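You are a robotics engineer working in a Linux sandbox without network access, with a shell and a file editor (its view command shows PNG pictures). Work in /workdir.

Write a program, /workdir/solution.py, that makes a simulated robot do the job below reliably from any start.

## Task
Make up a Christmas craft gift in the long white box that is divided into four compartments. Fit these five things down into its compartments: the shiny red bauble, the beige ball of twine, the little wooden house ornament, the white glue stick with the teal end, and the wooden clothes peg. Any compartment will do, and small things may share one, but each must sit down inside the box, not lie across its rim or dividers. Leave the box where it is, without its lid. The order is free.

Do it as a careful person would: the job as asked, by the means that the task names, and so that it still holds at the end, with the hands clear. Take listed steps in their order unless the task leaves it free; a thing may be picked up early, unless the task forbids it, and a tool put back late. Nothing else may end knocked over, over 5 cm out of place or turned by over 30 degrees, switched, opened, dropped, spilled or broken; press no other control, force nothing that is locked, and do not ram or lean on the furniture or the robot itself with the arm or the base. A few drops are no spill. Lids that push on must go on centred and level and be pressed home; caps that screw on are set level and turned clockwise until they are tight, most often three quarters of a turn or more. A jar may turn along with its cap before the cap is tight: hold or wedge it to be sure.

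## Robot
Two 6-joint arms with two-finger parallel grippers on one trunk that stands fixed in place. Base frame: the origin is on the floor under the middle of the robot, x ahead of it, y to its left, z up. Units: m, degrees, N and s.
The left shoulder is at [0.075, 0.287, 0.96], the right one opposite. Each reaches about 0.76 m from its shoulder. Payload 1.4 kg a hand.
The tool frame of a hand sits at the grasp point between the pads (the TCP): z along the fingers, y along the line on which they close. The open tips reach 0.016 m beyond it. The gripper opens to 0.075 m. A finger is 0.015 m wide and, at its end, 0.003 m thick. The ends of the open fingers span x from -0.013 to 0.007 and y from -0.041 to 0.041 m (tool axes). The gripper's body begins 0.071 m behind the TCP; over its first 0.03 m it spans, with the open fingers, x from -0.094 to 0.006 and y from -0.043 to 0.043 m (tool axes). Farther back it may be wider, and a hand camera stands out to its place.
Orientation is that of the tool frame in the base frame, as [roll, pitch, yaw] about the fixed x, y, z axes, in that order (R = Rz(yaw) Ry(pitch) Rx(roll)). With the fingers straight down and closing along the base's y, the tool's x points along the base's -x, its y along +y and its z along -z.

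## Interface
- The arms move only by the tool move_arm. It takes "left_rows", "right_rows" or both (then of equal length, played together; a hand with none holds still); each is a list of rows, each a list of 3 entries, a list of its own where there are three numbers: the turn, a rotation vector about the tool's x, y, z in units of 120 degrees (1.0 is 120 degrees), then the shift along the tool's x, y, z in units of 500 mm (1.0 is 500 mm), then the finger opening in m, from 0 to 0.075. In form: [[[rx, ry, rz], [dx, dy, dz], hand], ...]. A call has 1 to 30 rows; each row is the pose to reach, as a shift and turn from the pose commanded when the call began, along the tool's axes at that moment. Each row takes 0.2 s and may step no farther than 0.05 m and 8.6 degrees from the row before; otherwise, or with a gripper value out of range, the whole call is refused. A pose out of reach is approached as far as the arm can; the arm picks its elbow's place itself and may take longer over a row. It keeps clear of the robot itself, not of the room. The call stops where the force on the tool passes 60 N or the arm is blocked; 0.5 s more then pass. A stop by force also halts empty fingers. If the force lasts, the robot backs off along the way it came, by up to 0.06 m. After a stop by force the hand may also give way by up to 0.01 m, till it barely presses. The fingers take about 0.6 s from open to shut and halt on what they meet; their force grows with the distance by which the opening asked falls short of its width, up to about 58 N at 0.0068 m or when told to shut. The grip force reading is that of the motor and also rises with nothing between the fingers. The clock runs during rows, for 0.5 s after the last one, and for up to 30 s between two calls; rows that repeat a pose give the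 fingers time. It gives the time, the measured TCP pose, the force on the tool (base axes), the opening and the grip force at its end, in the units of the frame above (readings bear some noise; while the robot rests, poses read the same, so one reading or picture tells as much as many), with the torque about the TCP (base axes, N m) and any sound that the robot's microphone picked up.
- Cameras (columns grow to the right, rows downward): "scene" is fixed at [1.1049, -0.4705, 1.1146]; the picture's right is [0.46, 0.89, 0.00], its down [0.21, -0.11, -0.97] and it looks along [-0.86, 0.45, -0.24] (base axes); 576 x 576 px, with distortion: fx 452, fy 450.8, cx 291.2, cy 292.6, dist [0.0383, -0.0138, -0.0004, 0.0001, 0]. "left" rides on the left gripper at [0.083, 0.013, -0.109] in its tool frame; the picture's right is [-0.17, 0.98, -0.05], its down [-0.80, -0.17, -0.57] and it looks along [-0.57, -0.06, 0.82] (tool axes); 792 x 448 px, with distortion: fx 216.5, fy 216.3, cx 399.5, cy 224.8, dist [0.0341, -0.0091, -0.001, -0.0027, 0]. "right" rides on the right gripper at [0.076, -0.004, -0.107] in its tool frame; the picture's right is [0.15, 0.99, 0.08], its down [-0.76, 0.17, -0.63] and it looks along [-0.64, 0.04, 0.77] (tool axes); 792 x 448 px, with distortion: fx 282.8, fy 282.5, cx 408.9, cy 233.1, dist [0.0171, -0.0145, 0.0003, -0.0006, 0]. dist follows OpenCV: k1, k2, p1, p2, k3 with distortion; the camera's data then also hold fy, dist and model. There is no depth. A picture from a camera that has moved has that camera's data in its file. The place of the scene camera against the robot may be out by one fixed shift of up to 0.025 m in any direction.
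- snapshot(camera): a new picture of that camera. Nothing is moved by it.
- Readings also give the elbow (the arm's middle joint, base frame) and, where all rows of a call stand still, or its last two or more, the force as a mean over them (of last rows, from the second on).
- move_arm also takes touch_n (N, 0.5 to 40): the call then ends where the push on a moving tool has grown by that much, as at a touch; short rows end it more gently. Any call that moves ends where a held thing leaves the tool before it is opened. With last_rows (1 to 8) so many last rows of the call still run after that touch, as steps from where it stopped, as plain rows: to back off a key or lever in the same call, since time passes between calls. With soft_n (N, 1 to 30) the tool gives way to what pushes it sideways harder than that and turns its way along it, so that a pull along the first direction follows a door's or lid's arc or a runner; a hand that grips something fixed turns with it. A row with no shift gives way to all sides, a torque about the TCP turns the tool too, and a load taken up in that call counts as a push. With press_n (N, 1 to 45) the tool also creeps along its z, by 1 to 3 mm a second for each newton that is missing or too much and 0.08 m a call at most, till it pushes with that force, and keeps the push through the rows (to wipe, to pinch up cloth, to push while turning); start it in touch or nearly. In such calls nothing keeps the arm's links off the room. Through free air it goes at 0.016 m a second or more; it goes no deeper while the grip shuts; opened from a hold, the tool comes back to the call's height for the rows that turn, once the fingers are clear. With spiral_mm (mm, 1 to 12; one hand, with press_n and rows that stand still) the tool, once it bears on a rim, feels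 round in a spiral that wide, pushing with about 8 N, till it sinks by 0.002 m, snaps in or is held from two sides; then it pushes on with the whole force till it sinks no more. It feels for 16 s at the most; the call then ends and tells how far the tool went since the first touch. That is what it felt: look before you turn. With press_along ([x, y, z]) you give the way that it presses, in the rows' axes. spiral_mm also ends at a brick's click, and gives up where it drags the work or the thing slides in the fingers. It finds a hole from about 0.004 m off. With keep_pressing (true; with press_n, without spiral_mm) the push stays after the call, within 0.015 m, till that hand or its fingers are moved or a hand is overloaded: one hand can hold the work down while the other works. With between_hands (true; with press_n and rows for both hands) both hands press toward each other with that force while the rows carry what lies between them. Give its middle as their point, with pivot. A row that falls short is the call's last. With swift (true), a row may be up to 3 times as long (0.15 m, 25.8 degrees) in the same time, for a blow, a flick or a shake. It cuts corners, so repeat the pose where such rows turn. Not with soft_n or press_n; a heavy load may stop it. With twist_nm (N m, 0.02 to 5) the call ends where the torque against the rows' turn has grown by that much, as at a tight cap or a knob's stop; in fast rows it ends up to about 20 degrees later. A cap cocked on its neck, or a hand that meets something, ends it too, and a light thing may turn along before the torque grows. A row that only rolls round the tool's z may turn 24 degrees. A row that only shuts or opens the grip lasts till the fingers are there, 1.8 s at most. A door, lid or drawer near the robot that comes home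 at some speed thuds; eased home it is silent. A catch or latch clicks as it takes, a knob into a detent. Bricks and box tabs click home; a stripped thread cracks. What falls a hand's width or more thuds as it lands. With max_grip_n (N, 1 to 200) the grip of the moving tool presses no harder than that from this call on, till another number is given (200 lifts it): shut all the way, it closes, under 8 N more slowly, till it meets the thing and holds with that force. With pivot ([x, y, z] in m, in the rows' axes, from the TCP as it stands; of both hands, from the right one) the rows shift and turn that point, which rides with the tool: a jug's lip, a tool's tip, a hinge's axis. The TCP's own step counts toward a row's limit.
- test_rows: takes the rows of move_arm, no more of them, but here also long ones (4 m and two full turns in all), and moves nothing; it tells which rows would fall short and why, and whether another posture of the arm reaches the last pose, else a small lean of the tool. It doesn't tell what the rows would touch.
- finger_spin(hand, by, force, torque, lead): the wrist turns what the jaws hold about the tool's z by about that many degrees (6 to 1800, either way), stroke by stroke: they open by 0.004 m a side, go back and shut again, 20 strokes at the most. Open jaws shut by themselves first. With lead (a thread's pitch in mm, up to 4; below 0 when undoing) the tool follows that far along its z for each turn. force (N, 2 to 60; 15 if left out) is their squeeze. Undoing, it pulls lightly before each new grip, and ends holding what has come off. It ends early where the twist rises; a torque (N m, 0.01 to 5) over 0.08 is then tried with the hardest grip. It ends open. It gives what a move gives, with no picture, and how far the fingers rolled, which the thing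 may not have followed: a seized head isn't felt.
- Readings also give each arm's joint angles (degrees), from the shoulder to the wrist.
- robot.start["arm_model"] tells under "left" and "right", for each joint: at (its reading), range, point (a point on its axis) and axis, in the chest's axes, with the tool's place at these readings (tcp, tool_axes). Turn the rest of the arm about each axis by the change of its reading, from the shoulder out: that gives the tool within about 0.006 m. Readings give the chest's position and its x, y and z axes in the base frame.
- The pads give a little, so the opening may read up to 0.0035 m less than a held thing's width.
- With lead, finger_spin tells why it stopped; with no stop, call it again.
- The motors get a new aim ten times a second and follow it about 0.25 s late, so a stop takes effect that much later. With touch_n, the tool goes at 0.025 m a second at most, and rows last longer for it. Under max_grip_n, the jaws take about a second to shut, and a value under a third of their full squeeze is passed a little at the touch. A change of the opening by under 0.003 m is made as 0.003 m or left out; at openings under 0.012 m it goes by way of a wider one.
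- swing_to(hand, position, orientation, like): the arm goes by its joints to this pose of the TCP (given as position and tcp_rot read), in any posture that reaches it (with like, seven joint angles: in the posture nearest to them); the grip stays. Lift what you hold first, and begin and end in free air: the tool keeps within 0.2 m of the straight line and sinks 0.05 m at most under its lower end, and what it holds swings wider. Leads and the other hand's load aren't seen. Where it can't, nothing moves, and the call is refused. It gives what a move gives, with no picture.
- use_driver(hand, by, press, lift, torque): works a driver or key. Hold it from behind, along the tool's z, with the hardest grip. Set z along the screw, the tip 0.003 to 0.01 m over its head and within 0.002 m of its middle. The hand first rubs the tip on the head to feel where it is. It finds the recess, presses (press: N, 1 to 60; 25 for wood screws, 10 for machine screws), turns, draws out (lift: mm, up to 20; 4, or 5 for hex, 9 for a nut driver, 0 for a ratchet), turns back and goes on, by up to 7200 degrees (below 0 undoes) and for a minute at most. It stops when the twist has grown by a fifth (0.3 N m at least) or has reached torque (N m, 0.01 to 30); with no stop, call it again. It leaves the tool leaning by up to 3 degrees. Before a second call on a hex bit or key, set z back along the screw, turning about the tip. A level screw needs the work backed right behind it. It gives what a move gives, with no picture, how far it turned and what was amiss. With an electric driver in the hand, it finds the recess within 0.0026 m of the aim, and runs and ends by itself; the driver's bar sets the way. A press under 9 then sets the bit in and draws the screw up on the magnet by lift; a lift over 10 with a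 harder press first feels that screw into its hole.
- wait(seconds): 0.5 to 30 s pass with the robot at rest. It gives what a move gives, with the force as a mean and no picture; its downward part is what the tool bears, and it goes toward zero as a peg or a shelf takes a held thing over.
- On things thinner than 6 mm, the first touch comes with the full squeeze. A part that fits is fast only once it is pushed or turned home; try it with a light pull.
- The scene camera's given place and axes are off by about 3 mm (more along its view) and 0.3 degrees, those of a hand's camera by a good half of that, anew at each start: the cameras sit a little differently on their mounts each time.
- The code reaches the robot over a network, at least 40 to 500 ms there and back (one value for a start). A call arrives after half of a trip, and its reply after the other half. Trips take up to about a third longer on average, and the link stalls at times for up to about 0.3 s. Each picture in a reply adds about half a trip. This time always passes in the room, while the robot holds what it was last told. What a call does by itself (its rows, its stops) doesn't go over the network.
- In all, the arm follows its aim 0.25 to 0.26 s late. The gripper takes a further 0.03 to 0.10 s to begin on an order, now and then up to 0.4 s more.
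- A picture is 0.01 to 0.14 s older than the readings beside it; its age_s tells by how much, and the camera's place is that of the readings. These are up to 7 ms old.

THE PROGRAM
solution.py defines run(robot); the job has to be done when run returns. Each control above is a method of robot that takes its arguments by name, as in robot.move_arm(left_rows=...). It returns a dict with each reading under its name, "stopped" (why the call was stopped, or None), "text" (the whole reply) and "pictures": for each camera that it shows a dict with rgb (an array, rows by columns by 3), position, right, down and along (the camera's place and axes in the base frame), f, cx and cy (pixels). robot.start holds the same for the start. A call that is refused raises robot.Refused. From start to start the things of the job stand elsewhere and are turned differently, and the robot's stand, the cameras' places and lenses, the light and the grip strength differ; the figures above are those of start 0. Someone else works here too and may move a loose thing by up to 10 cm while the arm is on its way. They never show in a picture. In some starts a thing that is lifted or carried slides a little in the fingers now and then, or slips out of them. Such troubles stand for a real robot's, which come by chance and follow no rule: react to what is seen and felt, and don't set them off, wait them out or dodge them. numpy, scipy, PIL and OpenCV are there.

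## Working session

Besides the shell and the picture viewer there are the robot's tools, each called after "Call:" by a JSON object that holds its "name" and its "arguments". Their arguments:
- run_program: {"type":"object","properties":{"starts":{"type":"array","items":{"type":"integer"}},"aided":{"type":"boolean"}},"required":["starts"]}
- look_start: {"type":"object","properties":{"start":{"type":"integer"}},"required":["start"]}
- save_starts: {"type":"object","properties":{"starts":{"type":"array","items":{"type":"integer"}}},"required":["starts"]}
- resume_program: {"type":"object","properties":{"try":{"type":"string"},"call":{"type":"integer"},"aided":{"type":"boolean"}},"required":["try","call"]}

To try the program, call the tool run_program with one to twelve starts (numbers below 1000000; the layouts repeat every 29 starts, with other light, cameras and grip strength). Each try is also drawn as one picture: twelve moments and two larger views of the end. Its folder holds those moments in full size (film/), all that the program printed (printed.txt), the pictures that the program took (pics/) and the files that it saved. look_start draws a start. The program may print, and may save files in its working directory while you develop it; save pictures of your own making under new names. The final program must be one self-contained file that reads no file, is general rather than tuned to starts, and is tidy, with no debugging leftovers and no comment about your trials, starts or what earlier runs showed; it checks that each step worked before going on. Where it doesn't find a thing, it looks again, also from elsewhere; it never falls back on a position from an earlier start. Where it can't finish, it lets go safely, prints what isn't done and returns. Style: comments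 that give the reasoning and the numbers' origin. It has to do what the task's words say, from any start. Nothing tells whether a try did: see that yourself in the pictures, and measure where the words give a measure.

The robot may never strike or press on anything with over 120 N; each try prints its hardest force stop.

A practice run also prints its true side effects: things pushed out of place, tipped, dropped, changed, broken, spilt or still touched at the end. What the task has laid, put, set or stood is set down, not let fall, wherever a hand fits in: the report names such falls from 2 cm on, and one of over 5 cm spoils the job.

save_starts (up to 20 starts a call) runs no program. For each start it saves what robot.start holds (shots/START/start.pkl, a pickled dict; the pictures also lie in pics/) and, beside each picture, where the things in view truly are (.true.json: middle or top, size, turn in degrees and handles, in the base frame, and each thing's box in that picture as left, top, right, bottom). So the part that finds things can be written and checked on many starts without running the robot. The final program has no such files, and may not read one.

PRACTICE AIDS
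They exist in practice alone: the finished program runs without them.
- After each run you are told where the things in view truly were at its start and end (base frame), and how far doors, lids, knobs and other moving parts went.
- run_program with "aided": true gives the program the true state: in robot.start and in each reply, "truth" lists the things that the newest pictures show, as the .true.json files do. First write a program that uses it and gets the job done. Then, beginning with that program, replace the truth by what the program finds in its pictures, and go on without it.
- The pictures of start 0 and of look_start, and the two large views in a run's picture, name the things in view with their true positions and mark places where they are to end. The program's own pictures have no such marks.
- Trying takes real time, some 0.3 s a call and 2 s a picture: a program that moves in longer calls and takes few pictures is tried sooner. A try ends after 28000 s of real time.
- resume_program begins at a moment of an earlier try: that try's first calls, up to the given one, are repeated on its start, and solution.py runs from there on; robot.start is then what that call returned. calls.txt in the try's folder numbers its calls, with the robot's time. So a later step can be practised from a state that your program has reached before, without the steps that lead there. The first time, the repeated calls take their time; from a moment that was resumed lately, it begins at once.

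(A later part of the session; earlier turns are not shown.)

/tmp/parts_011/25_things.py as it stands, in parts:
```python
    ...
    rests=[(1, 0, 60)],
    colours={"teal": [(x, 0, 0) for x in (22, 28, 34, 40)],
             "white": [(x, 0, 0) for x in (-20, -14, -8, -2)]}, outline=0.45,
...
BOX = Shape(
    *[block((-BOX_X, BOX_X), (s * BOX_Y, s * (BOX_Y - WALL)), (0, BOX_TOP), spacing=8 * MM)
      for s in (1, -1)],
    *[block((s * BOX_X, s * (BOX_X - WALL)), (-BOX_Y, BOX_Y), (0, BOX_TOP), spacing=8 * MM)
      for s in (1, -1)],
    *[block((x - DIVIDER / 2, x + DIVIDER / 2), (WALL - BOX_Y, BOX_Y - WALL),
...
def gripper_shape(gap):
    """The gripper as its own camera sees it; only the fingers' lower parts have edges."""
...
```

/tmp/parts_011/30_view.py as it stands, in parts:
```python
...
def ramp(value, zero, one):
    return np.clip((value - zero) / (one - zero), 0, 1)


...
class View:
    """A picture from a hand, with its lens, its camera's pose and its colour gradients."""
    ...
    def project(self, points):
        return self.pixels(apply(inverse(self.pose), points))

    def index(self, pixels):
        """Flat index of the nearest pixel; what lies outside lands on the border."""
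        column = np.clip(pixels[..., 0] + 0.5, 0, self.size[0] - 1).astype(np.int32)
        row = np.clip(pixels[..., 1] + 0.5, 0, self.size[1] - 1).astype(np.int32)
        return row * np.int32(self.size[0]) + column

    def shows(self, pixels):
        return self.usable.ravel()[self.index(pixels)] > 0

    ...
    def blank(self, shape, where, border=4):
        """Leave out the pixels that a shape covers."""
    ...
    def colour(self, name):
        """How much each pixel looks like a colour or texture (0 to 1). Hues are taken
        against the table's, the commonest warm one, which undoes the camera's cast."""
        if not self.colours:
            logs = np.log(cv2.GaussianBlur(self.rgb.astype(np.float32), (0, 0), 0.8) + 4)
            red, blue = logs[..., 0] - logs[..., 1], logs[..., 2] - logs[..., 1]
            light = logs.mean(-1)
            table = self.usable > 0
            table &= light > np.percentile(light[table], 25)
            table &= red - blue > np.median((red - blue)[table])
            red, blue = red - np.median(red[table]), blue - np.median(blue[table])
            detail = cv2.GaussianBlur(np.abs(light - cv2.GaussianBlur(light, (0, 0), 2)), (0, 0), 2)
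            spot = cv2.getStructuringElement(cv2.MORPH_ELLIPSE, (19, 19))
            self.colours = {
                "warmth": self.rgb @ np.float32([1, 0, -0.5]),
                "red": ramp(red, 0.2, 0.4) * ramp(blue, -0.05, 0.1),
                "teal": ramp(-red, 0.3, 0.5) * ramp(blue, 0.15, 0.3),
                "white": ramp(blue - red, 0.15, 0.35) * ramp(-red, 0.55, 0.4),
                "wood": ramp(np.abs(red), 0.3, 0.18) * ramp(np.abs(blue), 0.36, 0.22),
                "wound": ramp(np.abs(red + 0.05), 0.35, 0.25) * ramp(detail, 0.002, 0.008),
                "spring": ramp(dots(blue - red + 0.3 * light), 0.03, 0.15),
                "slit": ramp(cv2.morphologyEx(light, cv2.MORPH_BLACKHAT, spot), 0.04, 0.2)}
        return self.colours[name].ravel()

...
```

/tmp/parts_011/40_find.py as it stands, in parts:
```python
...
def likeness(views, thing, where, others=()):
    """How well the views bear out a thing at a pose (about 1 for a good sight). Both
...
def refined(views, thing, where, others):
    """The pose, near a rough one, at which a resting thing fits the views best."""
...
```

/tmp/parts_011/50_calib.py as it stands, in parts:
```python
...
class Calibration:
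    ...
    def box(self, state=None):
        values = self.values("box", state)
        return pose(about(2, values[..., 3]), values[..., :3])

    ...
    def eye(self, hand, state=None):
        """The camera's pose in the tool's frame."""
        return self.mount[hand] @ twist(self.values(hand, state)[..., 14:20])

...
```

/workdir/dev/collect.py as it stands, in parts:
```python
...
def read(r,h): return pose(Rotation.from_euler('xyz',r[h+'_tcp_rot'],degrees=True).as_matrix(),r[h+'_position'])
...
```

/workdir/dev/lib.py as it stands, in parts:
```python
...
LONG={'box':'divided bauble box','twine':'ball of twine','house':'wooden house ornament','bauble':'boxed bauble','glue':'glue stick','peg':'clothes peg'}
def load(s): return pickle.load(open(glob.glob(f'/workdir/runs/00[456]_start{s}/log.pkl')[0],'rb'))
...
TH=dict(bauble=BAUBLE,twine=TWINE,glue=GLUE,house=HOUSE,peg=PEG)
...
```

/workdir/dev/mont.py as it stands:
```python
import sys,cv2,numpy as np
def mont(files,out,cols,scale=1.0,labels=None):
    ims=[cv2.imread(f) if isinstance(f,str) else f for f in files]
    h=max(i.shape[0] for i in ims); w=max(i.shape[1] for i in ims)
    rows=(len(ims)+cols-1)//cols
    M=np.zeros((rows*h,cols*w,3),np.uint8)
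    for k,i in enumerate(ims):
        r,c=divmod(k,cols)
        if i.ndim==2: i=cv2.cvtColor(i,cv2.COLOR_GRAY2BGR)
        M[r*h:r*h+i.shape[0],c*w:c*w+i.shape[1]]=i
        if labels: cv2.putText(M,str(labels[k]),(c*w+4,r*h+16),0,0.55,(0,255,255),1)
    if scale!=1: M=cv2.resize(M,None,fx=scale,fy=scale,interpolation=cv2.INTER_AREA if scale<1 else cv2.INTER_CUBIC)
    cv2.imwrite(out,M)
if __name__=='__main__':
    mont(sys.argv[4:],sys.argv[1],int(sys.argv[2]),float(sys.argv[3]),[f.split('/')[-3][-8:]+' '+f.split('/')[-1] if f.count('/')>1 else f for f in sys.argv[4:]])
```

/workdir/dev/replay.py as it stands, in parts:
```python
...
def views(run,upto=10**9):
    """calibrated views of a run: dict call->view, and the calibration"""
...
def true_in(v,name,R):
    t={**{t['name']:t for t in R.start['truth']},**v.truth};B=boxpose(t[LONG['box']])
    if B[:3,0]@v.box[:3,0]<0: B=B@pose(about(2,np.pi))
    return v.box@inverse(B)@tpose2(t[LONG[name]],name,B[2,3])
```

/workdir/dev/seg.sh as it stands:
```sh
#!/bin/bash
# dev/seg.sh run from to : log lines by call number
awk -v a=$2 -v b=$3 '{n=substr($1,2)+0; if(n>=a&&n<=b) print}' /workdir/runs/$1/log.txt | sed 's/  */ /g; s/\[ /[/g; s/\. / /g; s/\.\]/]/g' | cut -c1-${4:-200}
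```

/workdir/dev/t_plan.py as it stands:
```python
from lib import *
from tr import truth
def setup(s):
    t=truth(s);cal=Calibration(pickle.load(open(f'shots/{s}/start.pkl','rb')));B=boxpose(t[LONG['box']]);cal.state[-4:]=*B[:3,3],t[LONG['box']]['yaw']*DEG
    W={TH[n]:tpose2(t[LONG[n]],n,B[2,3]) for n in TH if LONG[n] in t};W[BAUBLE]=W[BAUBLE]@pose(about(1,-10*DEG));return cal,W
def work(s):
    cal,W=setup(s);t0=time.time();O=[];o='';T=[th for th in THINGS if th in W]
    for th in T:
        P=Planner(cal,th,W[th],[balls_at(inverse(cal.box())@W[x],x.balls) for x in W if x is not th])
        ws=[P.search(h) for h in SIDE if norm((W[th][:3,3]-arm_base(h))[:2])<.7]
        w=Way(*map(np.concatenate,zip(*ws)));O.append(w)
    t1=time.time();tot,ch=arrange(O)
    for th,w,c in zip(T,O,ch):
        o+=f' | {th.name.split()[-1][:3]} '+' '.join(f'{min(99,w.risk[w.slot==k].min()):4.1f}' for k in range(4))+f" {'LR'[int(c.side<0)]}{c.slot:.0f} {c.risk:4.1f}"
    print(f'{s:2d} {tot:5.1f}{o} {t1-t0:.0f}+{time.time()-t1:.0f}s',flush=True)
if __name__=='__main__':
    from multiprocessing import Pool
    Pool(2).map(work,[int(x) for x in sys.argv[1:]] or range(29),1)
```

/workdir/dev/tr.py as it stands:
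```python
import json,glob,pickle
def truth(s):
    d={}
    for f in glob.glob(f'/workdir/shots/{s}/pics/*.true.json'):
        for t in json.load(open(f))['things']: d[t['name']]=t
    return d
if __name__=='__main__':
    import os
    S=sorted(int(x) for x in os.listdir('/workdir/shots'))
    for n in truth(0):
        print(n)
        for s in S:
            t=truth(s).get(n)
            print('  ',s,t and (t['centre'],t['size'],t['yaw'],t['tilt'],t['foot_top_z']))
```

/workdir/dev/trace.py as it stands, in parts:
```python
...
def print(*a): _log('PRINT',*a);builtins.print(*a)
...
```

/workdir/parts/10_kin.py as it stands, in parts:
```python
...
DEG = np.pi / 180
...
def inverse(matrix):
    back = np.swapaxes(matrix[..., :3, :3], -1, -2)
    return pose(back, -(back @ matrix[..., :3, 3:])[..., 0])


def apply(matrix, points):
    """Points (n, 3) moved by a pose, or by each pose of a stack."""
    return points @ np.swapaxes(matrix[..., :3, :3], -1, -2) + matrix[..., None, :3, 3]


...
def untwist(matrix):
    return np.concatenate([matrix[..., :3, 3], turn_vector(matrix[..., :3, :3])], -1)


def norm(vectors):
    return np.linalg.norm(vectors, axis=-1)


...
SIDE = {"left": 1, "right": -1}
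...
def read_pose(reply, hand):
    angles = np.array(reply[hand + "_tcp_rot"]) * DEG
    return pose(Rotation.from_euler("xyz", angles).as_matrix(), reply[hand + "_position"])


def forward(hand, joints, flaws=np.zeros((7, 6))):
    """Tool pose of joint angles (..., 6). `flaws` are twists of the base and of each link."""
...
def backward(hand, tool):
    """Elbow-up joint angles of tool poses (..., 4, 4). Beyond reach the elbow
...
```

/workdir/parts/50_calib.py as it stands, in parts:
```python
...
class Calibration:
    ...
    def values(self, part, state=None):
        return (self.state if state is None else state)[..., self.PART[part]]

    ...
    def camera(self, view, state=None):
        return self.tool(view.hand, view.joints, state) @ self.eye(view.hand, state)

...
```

View /tmp/m.png

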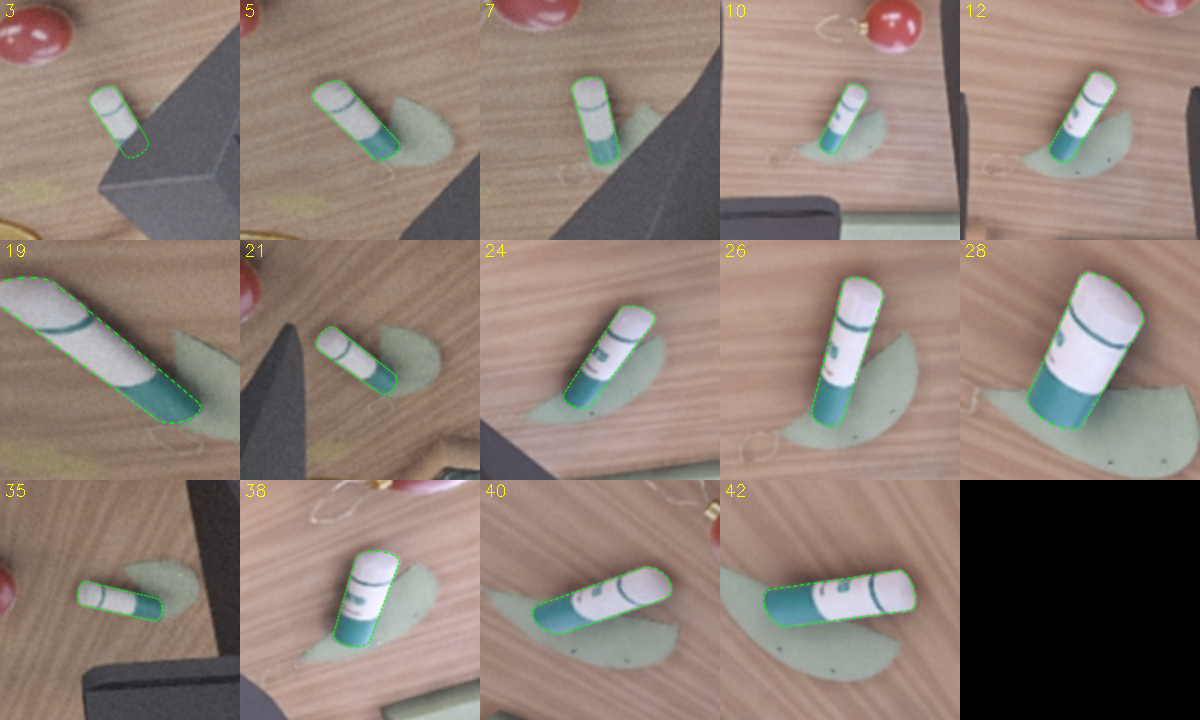

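```bash
cd /workdir && sed -i 's/for x in (22, 28, 34, 40)\]/for x in (33, 37, 40, 43)]/' parts/25_things.py && cat > dev/g2.py <<'E'
from replay import *
# likeness of every thing at its true place in the first survey, and raw colours of glue and bauble
for run in sys.argv[1:]:
    V,cal,R=views(run,14);V=list(V.values())[:6];out=[];raw=[]
    for v in V: v.pose=cal.camera(v);v.box=cal.box()
    for name,th in TH.items():
        T=true_in(V[-1],name,R);oth=[(BOX,cal.box())];W=refined(V,th,T,oth);out.append(f'{name} {likeness(V,th,W,oth):.2f}')
        if name in('glue','bauble'):
            c=[]
            for v in V:
                logs=np.log(cv2.GaussianBlur(v.rgb.astype(np.float32),(0,0),.8)+4);red,blue=logs[...,0]-logs[...,1],logs[...,2]-logs[...,1];light=logs.mean(-1)
                t=v.usable>0;t&=light>np.percentile(light[t],25);t&=red-blue>np.median((red-blue)[t]);red-=np.median(red[t]);blue-=np.median(blue[t])
                px=v.project(apply(W,list(th.colours.values())[0]));i=v.index(px)
                if v.shows(px).all() and norm((W-v.pose)[:3,3])<.5:c.append((np.median(red.ravel()[i]),np.median(blue.ravel()[i])))
            raw.append(f'{name} {np.min(c,0)}..{np.max(c,0)}' if c else '')
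    print(run,*out,*raw,flush=True)
E
python dev/g2.py 011_start{1,2,3,4} > /tmp/o1 & python dev/g2.py 011_start{5,6,7,11} > /tmp/o2; wait; cat /tmp/o1 /tmp/o2
```

```text
011_start1 bauble 0.60 twine 0.15 glue 0.82 house 0.35 peg 0.41 bauble [0.26 0.06]..[0.48 0.13] glue [-0.66  0.31]..[-0.66  0.31]
011_start2 bauble 0.83 twine 0.36 glue 1.14 house 0.27 peg 0.82 bauble [0.28 0.16]..[0.52 0.18] glue [-0.56  0.27]..[-0.53  0.27]
011_start3 bauble 0.72 twine 0.15 glue 0.49 house 0.16 peg 0.57 bauble [0.39 0.16]..[0.49 0.18] glue [-0.84  0.21]..[-0.84  0.21]
011_start4 bauble 0.55 twine 0.43 glue 0.58 house 0.53 peg 0.72 bauble [0.31 0.16]..[0.39 0.18] glue [-0.6   0.21]..[-0.59  0.21]
011_start5 bauble 0.68 twine 0.52 glue 0.92 house 0.43 peg 0.54 bauble [0.36 0.18]..[0.49 0.22] glue [-0.68  0.41]..[-0.63  0.42]
011_start6 bauble 0.77 twine 0.49 glue 0.96 house 0.16 peg 0.71 bauble [0.29 0.02]..[0.49 0.18] glue [-0.61  0.26]..[-0.61  0.26]
011_start7 bauble 0.67 twine 0.32 glue 0.91 house 0.22 peg 0.57 bauble [0.35 0.07]..[0.52 0.18] glue [-0.63  0.28]..[-0.63  0.28]
011_start11 bauble 0.65 twine 0.51 glue 0.88 house 0.61 peg 0.64 bauble [0.28 0.07]..[0.43 0.24] glue [-0.76  0.22]..[-0.71  0.25]
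```

```bash
cd /workdir && cat > dev/g3.py <<'E'
from lib import *
import json
out={'glue':[],'bauble':[]}
for s in range(40):
    st=pickle.load(open(f'shots/{s}/start.pkl','rb'))
    for h in SIDE:
        v=View(st['pictures'][h]);T=read_pose(st,h);v.blank(gripper_shape(.075),T)
        tr=json.load(open(glob.glob(f'shots/{s}/pics/*{h}.true.json')[0]));tr=tr if isinstance(tr,list) else tr.get('things',tr)
        logs=np.log(cv2.GaussianBlur(v.rgb.astype(np.float32),(0,0),.8)+4);red,blue=logs[...,0]-logs[...,1],logs[...,2]-logs[...,1];light=logs.mean(-1)
        t=v.usable>0;t&=light>np.percentile(light[t],25);t&=red-blue>np.median((red-blue)[t]);r0,b0=np.median(red[t]),np.median(blue[t]);red-=r0;blue-=b0
        for x in tr:
            for k in out:
                if x['name']==LONG[k]:
                    bx=[x[q] for q in x if 'box' in q][0];l,tp,r,b=[max(0,int(q)) for q in bx];u=v.usable[tp:b,l:r]>0
                    if u.size<300 or u.mean()<.9: continue
                    a,c=red[tp:b,l:r][u],blue[tp:b,l:r][u]
                    m=a<np.percentile(a,10) if k=='glue' else a+c>np.percentile(a+c,60)
                    out[k].append((np.median(a[m]),np.median(c[m]),r0,b0))
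for k,o in out.items():
    o=np.array(o);print(k,len(o));print(np.percentile(o,[0,5,25,50,75,95,100],axis=0).T)
E
python dev/g3.py
```

```text
Traceback (most recent call last):
  File "/workdir/dev/g3.py", line 14, in <module>
    bx=[x[q] for q in x if 'box' in q][0];l,tp,r,b=[max(0,int(q)) for q in bx];u=v.usable[tp:b,l:r]>0
       ~~~~~~~~~~~~~~~~~~~~~~~~~~~~~~~^^^
IndexError: list index out of range
```

```bash
cd /workdir && head -c 500 shots/1/pics/*right.true.json
```

```text
{"time_s": 0.0, "things": [{"name": "boxed bauble", "centre": [0.481, -0.17, 0.797], "size": [0.055, 0.055, 0.102], "yaw": -88.0, "tilt": 80, "foot_top_z": [0.761, 0.833], "box": [525, 218, 571, 249]}, {"name": "divided bauble box", "centre": [0.449, 0.119, 0.799], "size": [0.27, 0.13, 0.066], "yaw": -97.0, "tilt": 0, "foot_top_z": [0.766, 0.832], "box": [603, 181, 827, 298]}, {"name": "ball of twine", "centre": [0.442, 0.364, 0.795], "size": [0.062, 0.062, 0.059], "yaw": -64.0, "tilt": 0, "foot
```

```bash
cd /workdir && sed -i "s/if x\['name'\]==LONG\[k\]:/if x['name']==LONG[k] and 'box' in x:/" dev/g3.py && python dev/g3.py
```

```text
glue 29
[[-0.71 -0.67 -0.6  -0.51 -0.4  -0.23 -0.2 ]
 [ 0.16  0.18  0.23  0.26  0.28  0.31  0.32]
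 [ 0.09  0.12  0.15  0.18  0.22  0.27  0.32]
 [-0.35 -0.33 -0.28 -0.25 -0.21 -0.13 -0.09]]
bauble 50
[[ 0.31  0.34  0.38  0.43  0.45  0.49  0.53]
 [ 0.05  0.08  0.15  0.18  0.23  0.28  0.31]
 [ 0.09  0.11  0.15  0.18  0.22  0.31  0.33]
 [-0.43 -0.34 -0.29 -0.24 -0.2  -0.13 -0.09]]
```

```bash
cd /workdir && python - <<'E'
p='/workdir/parts/30_view.py';s=open(p).read()
s=s.replace('"red": ramp(red, 0.2, 0.4) * ramp(blue, -0.05, 0.1)','"red": ramp(red, 0.15, 0.32) * ramp(blue, -0.08, 0.05)')
s=s.replace('"teal": ramp(-red, 0.3, 0.5) * ramp(blue, 0.15, 0.3)','"teal": ramp(-red, 0.3, 0.47) * ramp(blue, 0.06, 0.18)')
open(p,'w').write(s)
E
dev/seg.sh 011_start11 14 224 170 | grep -v 'PLAN\|  pic\| pic ' | awk '/PRINT|grip|ODD/ || (substr($1,2)+0>=67 && substr($1,2)+0<=95)|| (substr($1,2)+0>=22 && substr($1,2)+0<=48)'
```

```text
[22 84s] find clothes peg [22] (0.02,) -> 1.02 [-47.7 -204.5 4 ] rpy[0 0 56] 0s
[22 84s] find clothes peg [15, 22] (0.02,) -> 0.80 [-48.3 -205.3 4 ] rpy[0 0 57] 0s
[22 84s] revise 0s R1 risk 0.8 pick tilt 12 cant 0 lean 12 sk[0 -0] grasp [-2.9 0 14.9] place tilt 26 cant -16 lean 20 spot [-18.5 -16.1 13.6] rpy[-16 -8 96] room 8 4
[23 85s] mv r at [-51.2 -210.6 37.9] err [0.3 -0.2 -0.1] F [-0.3, 1.1, 1.8] gap 32.8 trim [-0.4 -0 0.1] j3 104
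[23 85s] lower (0.022,) miss [-0 0.4 0.1]
[24 86s] mv r at [-51.6 -211.2 27.9] err [-0.3 -0.8 0 ] F [-1.8, -0.3, 3.0] gap 32.8 trim [-0.4 0.1 0.2] j3 105
[25 87s] mv r at [-51.4 -211.3 18.2] err [0.1 -0.9 0.3] F [-0.1, 0.2, 1.5] gap 32.8 trim [-0 0.2 0.2] j3 105
[25 87s] lower () miss [0.7 0.6 -0.4]
[26 90s] grip 0.0 gap 11.2 19.9 at [-51.7 -211.3 18.2]
[28 93s] mv r at [-51.7 -212.7 132.1] err [0 -1.4 -2.1] F [-0.6, -0.1, -3.1] gap 11.2 trim [0.2 0.4 -0.1] j3 93
[29 96s] mv r at [-21.5 -28.5 136.7] err [-0.7 0.5 1.2] F [-2.2, -0.7, -0.3] gap 11.2 trim [0.2 0.4 -0.1] j3 30
[30 97s] mv r at [-21.9 -28 122.3] err [-0.7 0.7 5.1] F [8.6, 4.9, 1.6] gap 11.2 trim [0.2 0.4 -0.1] j3 33
[31 98s] mv r at [-21 -31.8 87.6] err [-0.2 -2.9 -10.1] F [-5.6, -3.5, -2.0] gap 11.2 trim [0.1 0 -3.7] j3 40
[31 98s] lower (0.022,) miss [2.7 1.3 10.3]
[32 99s] mv r at [-20.1 -28 101.8] err [0.7 1 4.2] F [-0.5, -0.3, -1.3] gap 11.2 trim [1.2 0.6 3.5] j3 37
[33 100s] mv r at [-20.5 -30.8 90.3] err [0.3 -1.9 -7.4] F [9.6, 5.7, -0.5] gap 11.2 trim [0.7 0.6 0.6] j3 39
[34 101s] mv r at [-20.3 -26.2 107.2] err [0.5 2.7 9.5] F [-0.5, 0.4, -0.1] gap 11.2 trim [1.3 1.1 5.9] j3 36
[34 101s] PRINT The clothes peg: something is in the hand's way.
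[35 102s] mv r at [-21.1 -27.1 130.8] err [-0.8 -0.8 -4.9] F [-8.5, -5.0, -2.5] gap 11.2 trim [0.2 0.7 -0.9] j3 30
[36 105s] mv r at [-56 -214.7 129.4] err [-1.7 -0.2 -3.3] F [7.0, 5.3, 0.8] gap 11.2 trim [0.2 0.7 -0.9] j3 98
[37 106s] mv r at [-57.7 -212.7 111.8] err [-2.1 1.9 2.8] F [-1.4, -0.5, 3.1] gap 11.2 trim [0.2 0.7 -0.9] j3 100
[38 107s] mv r at [-57.5 -214.4 86.4] err [-2.4 0.2 -2.2] F [5.4, 2.4, 1.5] gap 11.2 trim [0 -0.4 -2.9] j3 103
[39 108s] mv r at [-56.2 -214 68.5] err [-1.4 0.5 0.3] F [1.0, 0.2, 2.1] gap 11.2 trim [0.5 -1.3 -1.3] j3 106
[40 109s] mv r at [-53.2 -214.9 46.5] err [1.1 -0.4 -1.2] F [3.0, 1.6, 0.7] gap 11.2 trim [0.7 -1.9 -1.6] j3 107
[40 109s] lower (0.022,) miss [-0.3 1.1 1.3]
[41 110s] mv r at [-52.6 -215.1 36.6] err [0.9 -0.4 -0 ] F [-0.6, 1.1, 1.3] gap 11.2 trim [0.6 -1.5 -0.6] j3 109
[42 110s] mv r at [-53.6 -215 26.1] err [0.3 -0.4 -0.5] F [-0.1, 0.3, 2.1] gap 11.2 trim [0.5 -1 -0.6] j3 109
[43 111s] mv r at [-54.1 -214.3 18.7] err [0.2 0.2 2 ] F [-0.3, -1.0, 3.3] gap 11.2 trim [0.5 -0.8 -0.2] j3 109
[44 112s] mv r at [-54.3 -214.3 18.7] err [0 0.2 2 ] F [1.1, -0.2, 3.1] gap 11.2 trim [0.4 -0.8 -1.6] j3 109
[45 113s] mv r at [-54.3 -214.3 18.5] err [0 0.2 1.8] F [0.0, 0.2, 3.8] gap 11.2 trim [0.3 -0.9 -2.9] j3 109
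[46 114s] mv r at [-53.2 -214.2 20.3] err [1.1 0.1 1.8] F [2.6, 1.9, -0.9] gap 11.2 trim [0.5 -0.8 -0.2] j3 109
[46 114s] lower () miss [-0.9 0.8 -3.5]
[47 115s] grip 19.2 gap 19.0 0.1 at [-53.7 -214 20.4]
[48 117s] mv r at [-51.9 -216.6 63.3] err [0.9 -2 -2.2] F [0.5, 0.4, -1.2] gap 19.0 trim [0.5 -0.8 -0.2] j3 106
[65 167s] grip 0.0 gap 10.9 24.4 at [-53 -218.4 16.1]
[67 170s] mv l at [-53.9 -218.2 126.7] err [-0.9 0.1 -7.5] F [6.8, -8.6, 0.0] gap 10.9 trim [0.1 -0 -0.6] j3 28
[68 172s] mv l at [-94.9 -29.2 130.9] err [-3.4 0.1 -3.1] F [9.0, -4.9, -0.2] gap 10.9 trim [0.1 -0 -0.6] j3 30
[69 173s] mv l at [-95.6 -28.3 112.1] err [-2.3 0.9 -2.2] F [5.8, -3.4, 1.2] gap 10.9 trim [0.1 -0 -0.6] j3 32
[70 174s] mv l at [-92.6 -28.2 100.4] err [-1 1 2.5] F [6.3, -2.8, 1.6] gap 10.9 trim [0.3 -1 1 ] j3 33
[70 174s] lower (0.022,) miss [-0.4 -1.3 -2.5]
[71 175s] mv l at [-92.8 -28.1 97.1] err [-1.3 1.1 -0.8] F [-6.2, 3.6, -0.7] gap 10.9 trim [0.1 -1.5 -0.8] j3 33
[72 176s] mv l at [-91 -28.7 99.7] err [0.6 0.5 1.8] F [-10.0, 6.7, -1.0] gap 10.9 trim [-0 -2.2 -0.2] j3 31
[73 176s] revise 2s L0 risk 0.3 pick tilt 9 cant 0 lean 9 sk[0 0] grasp [-13.5 0.1 16.7] place tilt 14 cant -13 lean 6 spot [-83.8 -13.9 11.2] rpy[-13 4 88] room 9 4
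[74 179s] mv l at [-86.2 -30.6 100.9] err [1.3 -1.6 1.3] F [-5.7, 2.4, 0.5] gap 10.9 trim [-0.3 -2.1 -1.5] j3 26
[74 179s] lower (0.022,) miss [0.6 2 -1.4]
[75 180s] mv l at [-88.1 -31.4 92 ] err [-0.6 -2.5 -7.5] F [-9.0, 4.4, -1.1] gap 10.9 trim [-0.1 -1.3 -2.5] j3 29
[76 181s] mv l at [-88.9 -29.7 95.9] err [-1.4 -0.8 -3.7] F [13.0, -6.6, 0.1] gap 10.9 trim [0.9 -0.9 2.7] j3 32
[77 182s] mv l at [-87.1 -28.7 104.9] err [0.4 0.3 5.4] F [-4.5, 2.4, -0.4] gap 10.9 trim [1.4 -1.2 5.3] j3 29
[78 182s] revise 2s L0 risk 0.2 pick tilt 7 cant 1 lean 7 sk[0 0] grasp [-14.4 0.1 16.7] place tilt 13 cant -12 lean 5 spot [-83.9 -13.2 10.1] rpy[-13 2 90] room 10 4
[79 185s] mv l at [-88.7 -28.4 96.1] err [-1.3 0.6 -2.4] F [3.6, -2.3, -0.3] gap 10.9 trim [1.2 -1.1 1.5] j3 30
[79 185s] lower (0.022,) miss [0.2 -1.4 2.4]
[80 186s] mv l at [-87.6 -28.4 99.2] err [-0.3 0.7 0.6] F [-11.1, 4.9, 0.3] gap 10.9 trim [1.3 -1.7 3.2] j3 29
[81 187s] mv l at [-86.1 -27.5 90.1] err [1.5 1 1.5] F [-10.4, 5.3, -1.0] gap 10.9 trim [1.2 -2 2.8] j3 28
[82 188s] mv l at [-86.9 -28.6 79.8] err [0.7 0 1.8] F [4.6, -2.2, -0.7] gap 10.9 trim [0.5 -1.7 1.8] j3 31
[83 189s] mv l at [-86.4 -28.3 68.8] err [1.2 0.3 1.4] F [-6.7, 1.8, 0.0] gap 10.9 trim [0.4 -1.5 0.5] j3 33
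[84 190s] mv l at [-88.2 -29.8 51.8] err [-0.8 -1 -5 ] F [8.9, -5.1, -0.4] gap 10.9 trim [-0 -1.2 -0.5] j3 37
[85 191s] mv l at [-86.4 -29.3 51.6] err [1.1 -0.5 5.4] F [-5.4, 2.3, 0.6] gap 10.9 trim [0.5 -1.2 3 ] j3 36
[86 192s] mv l at [-85.2 -28.4 38.5] err [2.2 0.6 2.9] F [-0.5, 0.2, 1.5] gap 10.9 trim [0.4 -0.8 -0.8] j3 37
[87 192s] mv l at [-86.9 -28.7 28.2] err [0.5 0.3 3.2] F [-6.2, 3.1, 1.8] gap 10.9 trim [-0.3 -0.2 -2.8] j3 39
[88 193s] mv l at [-85.1 -27.9 27.9] err [2.3 1.1 2.9] F [1.8, -0.2, 2.9] gap 10.9 trim [-0.5 -0.1 -5.1] j3 39
[89 194s] mv l at [-84.8 -27.9 28.1] err [2.5 1.1 3.1] F [1.8, -0.1, 1.1] gap 10.9 trim [-1.4 0.4 -7.1] j3 39
[90 195s] mv l at [-83.8 -28.6 28.8] err [1 -0.7 0.7] F [-4.9, 2.0, -1.8] gap 10.9 trim [-0.3 -0.2 -2.8] j3 39
[90 195s] lower () miss [-2.4 2.7 -3.8]
[91 197s] grip 18.9 gap 19.0 0.0 at [-84.1 -27.9 28.5]
[92 198s] mv l at [-98.2 -30.3 61.2] err [-3.5 -2.6 -12.3] F [6.5, -3.8, -1.3] gap 19.0 trim [-0.3 -0.2 -2.8] j3 41
[93 201s] mv l at [-98.4 -30.8 125.4] err [-0.2 -0.5 -8.4] F [11.3, -6.4, 0.2] gap 19.0 trim [-0.3 -0.2 -2.8] j3 29
[94 202s] mv l at [-98.3 -30.7 133.8] err [0.1 0.1 -0 ] F [-4.0, 1.1, -0.5] gap 74.9 trim [-0.3 -0.2 -2.8] j3 26
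[95 205s] mv l at [-81.1 -13.1 170.9] err [-0.9 -0.4 -9.1] F [7.4, -4.9, 1.0] gap 74.9 trim [-0.3 -0.2 -2.8] j3 31
[117 269s] grip 0.0 gap 24.2 16.7 at [169.1 -176.6 16.8]
[143 299s] grip 32.2 gap 32.0 0.0 at [31.3 -6.8 26.7]
[212 448s] grip 0.0 gap 53.6 16.8 at [71.7 -261.8 23.7]
```

```bash
cd /workdir && cat dev/t_plan2.py
```

```text
from t_plan import *
def desc(cal,th,W,c):
    h='left' if c.side>0 else 'right';G=c.grasp;sp=c.spot;P=cal.box()@sp@inverse(G)
    a=lambda T:f'tilt{np.arccos(-T[2,2])/DEG:3.0f} cant{np.arcsin(T[2,1])/DEG:4.0f} lean{np.arctan2(-T[2,0],-T[2,2])/DEG:4.0f} room{within_reach(cal.joints(h,T))/DEG:3.0f}'
    n=len(th.balls)
    return f'{th.name[-6:]:6} {h[0]}{c.slot:.0f} r{c.risk:.1f} pick {a(c.pick)} bite{16-G[2,3]/MM:3.0f} n{G[1,:3].round(1)} sk{(30*c.genes[6:8]**3).round()} | place {a(P)} z{(sp[2,3]-th.rests[0][0][2,3])/MM:3.0f} y{sp[1,3]/MM:4.0f} ax{sp[:3,0].round(1)} room {box_room(c.lying,c.slot)/MM:.0f} {box_room(c.coming[n:],c.slot)/MM:.0f}'
if __name__=='__main__':
  for s in map(int,sys.argv[1:]):
    cal,W=setup(s);O=[];print(s,cal.state[-4:],W[HOUSE][:3,3],W[HOUSE][:3,1])
    for th in THINGS:
        P=Planner(cal,th,W[th],[balls_at(inverse(cal.box())@W[x],x.balls) for x in W if x is not th])
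        O.append(Way(*map(np.concatenate,zip(*[P.search(h) for h in SIDE if norm((W[th][:3,3]-arm_base(h))[:2])<.7]))))
    for th,c in zip(THINGS,arrange(O)[1]): print(desc(cal,th,W[th],c))
    ims=[]
    for th,c in zip(THINGS,arrange(O)[1]):
      for a,b in((0,1),(0,2),(1,2)):
        im=np.full((300,520,3),255,np.uint8);f=lambda p:(int(260+p[a]*1300),int((150 if b==1 else 280)-p[b]*1300))
        for part in BOX.parts: cv2.rectangle(im,f(part.corners.min(0)),f(part.corners.max(0)),(0,0,0))
        for k,p in enumerate(c.coming): cv2.circle(im,f(p),int(p[3]*1300),(0,0,255) if k<len(th.balls) else (200,0,0))
        ims.append(im)
    mont(ims[3:],'dev/m1.png',3)
```

```bash
cd /workdir && sed -n 30,33p runs/011_start11/calls.txt | cut -c1-400; ls runs/011_start11 | grep -v jpg; cat dev/t_plan.py | head -20; ls dev
```

```text
30 97.1 s move_arm
31 98.0 s move_arm
32 98.9 s move_arm
33 99.8 s move_arm
calls.txt
film
film.png
log.txt
pics
printed.txt
rec.pkl
solution.py
from lib import *
from tr import truth
def setup(s):
    t=truth(s);cal=Calibration(pickle.load(open(f'shots/{s}/start.pkl','rb')));B=boxpose(t[LONG['box']]);cal.state[-4:]=*B[:3,3],t[LONG['box']]['yaw']*DEG
    W={TH[n]:tpose2(t[LONG[n]],n,B[2,3]) for n in TH if LONG[n] in t};W[BAUBLE]=W[BAUBLE]@pose(about(1,-10*DEG));return cal,W
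def work(s):
    cal,W=setup(s);t0=time.time();O=[];o='';T=[th for th in THINGS if th in W]
    for th in T:
        P=Planner(cal,th,W[th],[balls_at(inverse(cal.box())@W[x],x.balls) for x in W if x is not th])
        ws=[P.search(h) for h in SIDE if norm((W[th][:3,3]-arm_base(h))[:2])<.7]
        w=Way(*map(np.concatenate,zip(*ws)));O.append(w)
    t1=time.time();tot,ch=arrange(O)
    for th,w,c in zip(T,O,ch):
        o+=f' | {th.name.split()[-1][:3]} '+' '.join(f'{min(99,w.risk[w.slot==k].min()):4.1f}' for k in range(4))+f" {'LR'[int(c.side<0)]}{c.slot:.0f} {c.risk:4.1f}"
    print(f'{s:2d} {tot:5.1f}{o} {t1-t0:.0f}+{time.time()-t1:.0f}s',flush=True)
if __name__=='__main__':
    from multiprocessing import Pool
    Pool(2).map(work,[int(x) for x in sys.argv[1:]] or range(29),1)
aims.py
aims_008_start0.pkl
aims_008_start3.pkl
arm_011_start1.pkl
arm_011_start11.pkl
arm_011_start2.pkl
arm_011_start3.pkl
arm_011_start4.pkl
arm_011_start5.pkl
arm_011_start6.pkl
arm_011_start7.pkl
armdata.py
armerr.pkl
armerr.py
armerr2.py
armerr3.py
armerr4.py
armerr5.py
armerr6.py
armerr7.py
base0.py
boxfit.pkl
boxfit.py
build.sh
cams.pkl
cams.py
collect.py
dims.py
exp1.py
exp2.py
exp3.py
fing.py
fing2.py
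g1.py
g2.py
g3.py
grip.py
house1.py
kin_check.py
lag.py
lag2.py
lag3.py
lag4.py
lag5.py
lib.py
loops.py
m1.png
m2.png
mont.py
peg0.py
peg1.py
peg10.py
peg2.py
peg3.pkl
peg3.py
peg4.pkl
peg4.py
peg5.py
peg6.py
peg7.py
peg8.py
peg9.py
pegviews.pkl
quiet.py
rect.py
replay.py
seg.sh
shapes0.py
shapes1.py
shapes2.py
smoke.py
t5.py
t6.py
t7.py
t_cal.py
t_find.py
t_loop.py
t_plan.py
t_plan2.py
tr.py
trace.py
```

```bash
cd /workdir && cat > dev/fr1.py <<'E'
from lib import *
for s in (1,2,3,4,5,6,7,11):
    rec=pickle.load(open(f'runs/011_start{s}/rec.pkl','rb'))
    for h in SIDE:
        L=[];lq=None
        for r in rec:
            if 'left_position' not in r: continue
            T=read_pose(r,h);q=backward(h,T)
            if lq is not None and abs(q-lq).max()>.5*DEG:
                J=untwist(inverse(forward(h,q))@forward(h,q+1e-5*np.eye(6))).T/1e-5;R=T[:3,:3]
                L.append(np.r_[J.T@np.r_[R.T@r[h+'_ft_force'],R.T@r[h+'_wrist_torque']],(q-lq)/DEG])
            lq=q
        L=np.array(L);big=abs(L[:,6:])>1
        print(s,h[0],len(L),'p85|tau|',np.percentile(abs(L[:,:6]),85,axis=0),'mean along',np.array([(L[:,k]*np.sign(L[:,6+k]))[big[:,k]].mean() for k in range(6)]),'sd',np.array([(L[:,k]*np.sign(L[:,6+k]))[big[:,k]].std() for k in range(4)]))
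E
python dev/fr1.py; cat dev/exp3.py | head -40; cat dev/lag5.py
```

```text
1 l 126 p85|tau| [0.56 1.32 1.92 1.56 0.24 0.22] mean along [-0.32 -0.24 -0.71  0.12 -0.06 -0.06] sd [0.48 0.88 1.43 1.12]
1 r 84 p85|tau| [0.49 1.9  2.95 2.9  0.19 0.38] mean along [-0.24  0.58 -0.99  0.87 -0.06 -0.1 ] sd [0.25 1.11 1.86 1.7 ]
2 l 50 p85|tau| [0.5  1.74 2.84 2.74 0.18 0.47] mean along [-0.14  0.44 -0.89  0.16 -0.04 -0.03] sd [0.27 0.87 1.83 1.98]
2 r 149 p85|tau| [0.49 1.6  2.49 2.45 0.17 0.22] mean along [-0.05 -0.06 -0.63  0.16 -0.06  0.01] sd [0.31 1.07 1.51 1.46]
3 l 151 p85|tau| [0.48 1.4  2.42 2.35 0.21 0.14] mean along [-0.2  -0.11 -0.81  0.4  -0.01 -0.06] sd [0.26 1.01 1.48 1.38]
3 r 13 p85|tau| [0.38 1.09 2.23 2.07 0.16 0.17] mean along [-0.11  0.55 -1.52 -0.22 -0.05 -0.06] sd [0.27 0.7  1.2  1.57]
4 l 63 p85|tau| [0.38 1.12 2.05 1.72 0.18 0.23] mean along [-0.17  0.15 -0.81  0.22  0.01 -0.08] sd [0.18 0.86 1.32 1.3 ]
4 r 155 p85|tau| [0.5  1.49 2.54 2.21 0.16 0.2 ] mean along [-0.13  0.07 -1.02  0.35 -0.03 -0.05] sd [0.4  0.94 1.47 1.4 ]
5 l 325 p85|tau| [0.51 1.7  2.66 2.63 0.18 0.34] mean along [-0.08  0.22 -0.67  0.2  -0.01 -0.07] sd [0.29 1.13 1.78 1.74]
5 r 117 p85|tau| [0.37 1.55 2.65 2.38 0.16 0.18] mean along [-0.14  0.27 -0.82  0.04 -0.05 -0.07] sd [0.19 1.06 1.6  1.49]
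6 l 84 p85|tau| [0.57 1.29 2.05 2.08 0.23 0.16] mean along [-0.17  0.25 -0.79  0.37 -0.09 -0.07] sd [0.33 0.84 1.29 1.46]
6 r 164 p85|tau| [0.65 1.54 2.21 2.13 0.23 0.21] mean along [-0.26 -0.   -0.52  0.16 -0.03 -0.08] sd [0.31 1.03 1.56 1.49]
7 l 149 p85|tau| [0.7  1.91 2.67 2.43 0.23 0.34] mean along [-0.    0.06 -0.81  0.28 -0.02 -0.11] sd [0.43 1.27 1.74 1.54]
7 r 95 p85|tau| [0.62 1.5  2.5  2.41 0.26 0.31] mean along [-0.07 -0.26 -0.63  0.42 -0.04  0.  ] sd [0.35 1.03 1.74 1.55]
11 l 111 p85|tau| [0.49 1.6  2.53 2.65 0.16 0.32] mean along [-0.15  0.24 -0.8   0.1  -0.01 -0.04] sd [0.33 1.09 1.67 1.72]
11 r 548 p85|tau| [0.51 1.4  2.48 2.44 0.21 0.31] mean along [-0.18  0.07 -0.93  0.2   0.02 -0.09] sd [0.31 0.96 1.51 1.54]

import pickle
def run(robot):
  LOG=[]
  for h in SIDE:
    S={'aim':backward(h,read_pose(robot.start,h))}
    def send(aims,tag,goal=None):
        rows=[S['aim']]
        for a in aims:
            n=int(max(abs(a-rows[-1]).max()/(3.5*DEG),0))+1;rows+=list(np.linspace(rows[-1],a,n+1)[1:])
        for f in range(0,len(rows)-1,30):
            P=forward(h,np.array(rows[f:f+31]))
            r=robot.move_arm(**{h+'_rows':[[list(s[3:]/(120*DEG)),list(s[:3]/.5),.075] for s in untwist(inverse(P[0])@P[1:])]})
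        S['aim']=rows[-1];LOG.append((h,tag,e,rows[-1],goal,{k:v for k,v in r.items() if k!='text'}))
    F=np.array([0.14, 0.55, 0.45, 0.35, 0.15, 0.2])*DEG
    for e in 80,45,34,26:
        Ts=[pointing(h,np.array([x,.36*SIDE[h],.94]),18,0) for x in np.arange(.3,.7,.001)]
        T=min(Ts,key=lambda T:abs(backward(h,T)[2]/DEG-e));q=backward(h,T)
        send([q],'go',q)
        for k in range(3):
            send([backward(h,shifted(T,RANDOM.normal(0,.005,3)*[.2,1,1]))]+[q+F*a*(-1)**i for i,a in enumerate(np.linspace(2.5,.5,9))]+[q],'ditherA',q)
        for k in range(3):
            send([backward(h,shifted(T,RANDOM.normal(0,.005,3)*[.2,1,1]))]+[q+F*[1,1,-1,1,1,1]*a*(-1)**i for i,a in enumerate(np.linspace(2.5,.5,9))]+[q],'ditherB',q)
        drag=np.zeros(6);last=q
        for k in [1,2,3,4,5,4,3,2]:
            g=backward(h,shifted(T,-k*.012*UP));drag=np.clip(drag+(g-last)/(.25*DEG),-1,1);last=g
            send([g+F*drag],f'step{k}',g)
  pickle.dump(LOG,open('log.pkl','wb'))
from lib import *
from collections import defaultdict
np.set_printoptions(precision=1)
D=defaultdict(list);E=defaultdict(list)
for s in 1,2,3,4:
    L=pickle.load(open(f'/workdir/runs/010_start{s}/log.pkl','rb'));up=False
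    for h,tag,e,aim,g,r in L:
        if tag=='go':up=False
        t=tag if not tag.startswith('step') else 'up' if up else 'first' if tag=='step1' else 'down'
        if tag=='step5':up=True
        d=(read_pose(r,h)-forward(h,g))[:3,3]/MM;D[t,e].append(d)
        if e>40:E[t,s,h].append(d)
for k in sorted(D): print(k,np.mean(D[k],0),np.std(D[k],0),abs(np.array(D[k])).max(0))
for k in sorted(E):
    if k[0] in('down','up','ditherA'):print(k,np.mean(E[k],0),np.std(E[k],0))
```

```bash
cd /workdir && ls runs/011_start4/film | tail -5; for s in 1 2 4 6 7; do grep "find" runs/011_start$s/log.txt | tac | awk '!seen[$4 $5]++' | sed 's/  */ /g' | cut -c1-120; ls runs/011_start$s/f*.jpg | tail -1; done; python dev/mont.py /tmp/m.png 2 0.62 $(for s in 1 2 4 6 7 3; do ls runs/011_start$s/f[0-9]*.jpg | tail -1; done)
```

```text
07_323s.png
08_392s.png
09_517s.png
10_603s.png
11_690s.png
[284 486s] find wooden house [284] (0.042, 0.75) -> 1.14 [-101.1 -22.6 30.4] rpy[ 0. 0. 131.] 0s
[212 395s] find ball of twine [212] (0.042, 0.75) -> 1.11 [100.2 2.6 34.5] rpy[ -0. 0. -81.] 0s
[171 342s] find red bauble [171] (0.042, 0.75) -> 0.95 [27.9 15.8 29.6] rpy[ -0. 5. -66.] 1s
[132 278s] find glue stick [132] (0.042, 0.75) -> 0.93 [-39.7 9.2 16.4] rpy[ 0. 0. -98.] 0s
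[86 212s] find clothes peg [86] (0.042, 0.75) -> 0.84 [-18.6 -16.9 8. ] rpy[ 0. 0. 78.] 0s
[7 7s] find_box True 8s
runs/011_start1/f284.jpg
[266 483s] find wooden house [266] (0.042, 0.75) -> 0.89 [-111.4 14.8 31.3] rpy[ 0. 0. -90.] 0s
[224 428s] find ball of twine [224] (0.042, 0.75) -> 0.94 [101.8 5.1 34.8] rpy[ 0. -0. -11.] 0s
[172 349s] find red bauble [172] (0.042, 0.75) -> 0.98 [31.3 8.6 31.4] rpy[120. -70. 101.] 1s
[132 283s] find glue stick [125, 123, 121, 132, 130, 128] () -> 0.43 [-33.8 1.3 15.1] rpy[ 0. -0. 90.] 6s
[47 112s] find clothes peg [47] (0.042, 0.75) -> 0.84 [-82.6 11.3 8. ] rpy[ 0. 0. -87.] 0s
[6 6s] find_box True 16s
runs/011_start2/f266.jpg
[315 685s] find wooden house [315] (0.042, 0.75) -> 1.22 [-24.2 -14.7 31.8] rpy[-0. -0. 79.] 0s
[272 615s] find ball of twine [272] (0.042, 0.75) -> 1.07 [98.9 0.5 35. ] rpy[ -0. 0. -41.] 0s
[217 518s] find red bauble [217] (0.042, 0.75) -> 0.77 [33.1 6.6 32.2] rpy[ 60. 20. -89.] 1s
[165 408s] find glue stick [158, 156, 154, 165, 163, 161] () -> 0.25 [-101.3 0.6 22.6] rpy[ 2. 3. 89.] 6s
[76 226s] find clothes peg [76] (0.042, 0.75) -> 0.89 [-45.7 15.6 8. ] rpy[ 0. 0. 83.] 0s
[6 8s] find_box True 7s
runs/011_start4/f315.jpg
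[330 528s] find wooden house [330] (0.042, 0.75) -> 1.03 [ -8.9 -20.9 33.3] rpy[-0. 0. -3.] 0s
[288 478s] find ball of twine [288] (0.042, 0.75) -> 1.15 [-33.6 14.2 34.2] rpy[ -0. 0. -31.] 0s
[240 416s] find red bauble [233, 231, 229, 240, 238, 236] () -> 0.10 [30.3 18.9 30.5] rpy[ 0. -70. 38.] 3s
[115 226s] find glue stick [115] (0.042, 0.75) -> 0.90 [-98.6 8.6 16.7] rpy[ -0. 0. -98.] 0s
[52 121s] find clothes peg [52] (0.042, 0.75) -> 0.94 [-85.9 -10.8 8. ] rpy[ 0. 0. -95.] 0s
[6 6s] find_box True 24s
runs/011_start6/f330.jpg
[313 485s] find wooden house [313] (0.042, 0.75) -> 0.81 [-32.7 33.8 32.9] rpy[ 0. -0. -16.] 0s
[271 434s] find ball of twine [271] (0.042, 0.75) -> 0.86 [-34.9 -27. 34.5] rpy[-0. -0. -2.] 0s
[136 251s] find red bauble [132, 134, 136] (0.168,) -> 0.63 [31.4 24.6 32. ] rpy[ 0. 5. -107.] 3s
[84 171s] find glue stick [84] (0.042, 0.75) -> 0.86 [-102.2 -2.1 18.3] rpy[ 0. 0. 98.] 0s
[48 112s] find clothes peg [48] (0.042, 0.75) -> 0.99 [-91.2 -12.4 8. ] rpy[ 0. 0. -89.] 0s
[6 6s] find_box True 21s
runs/011_start7/f313.jpg
```

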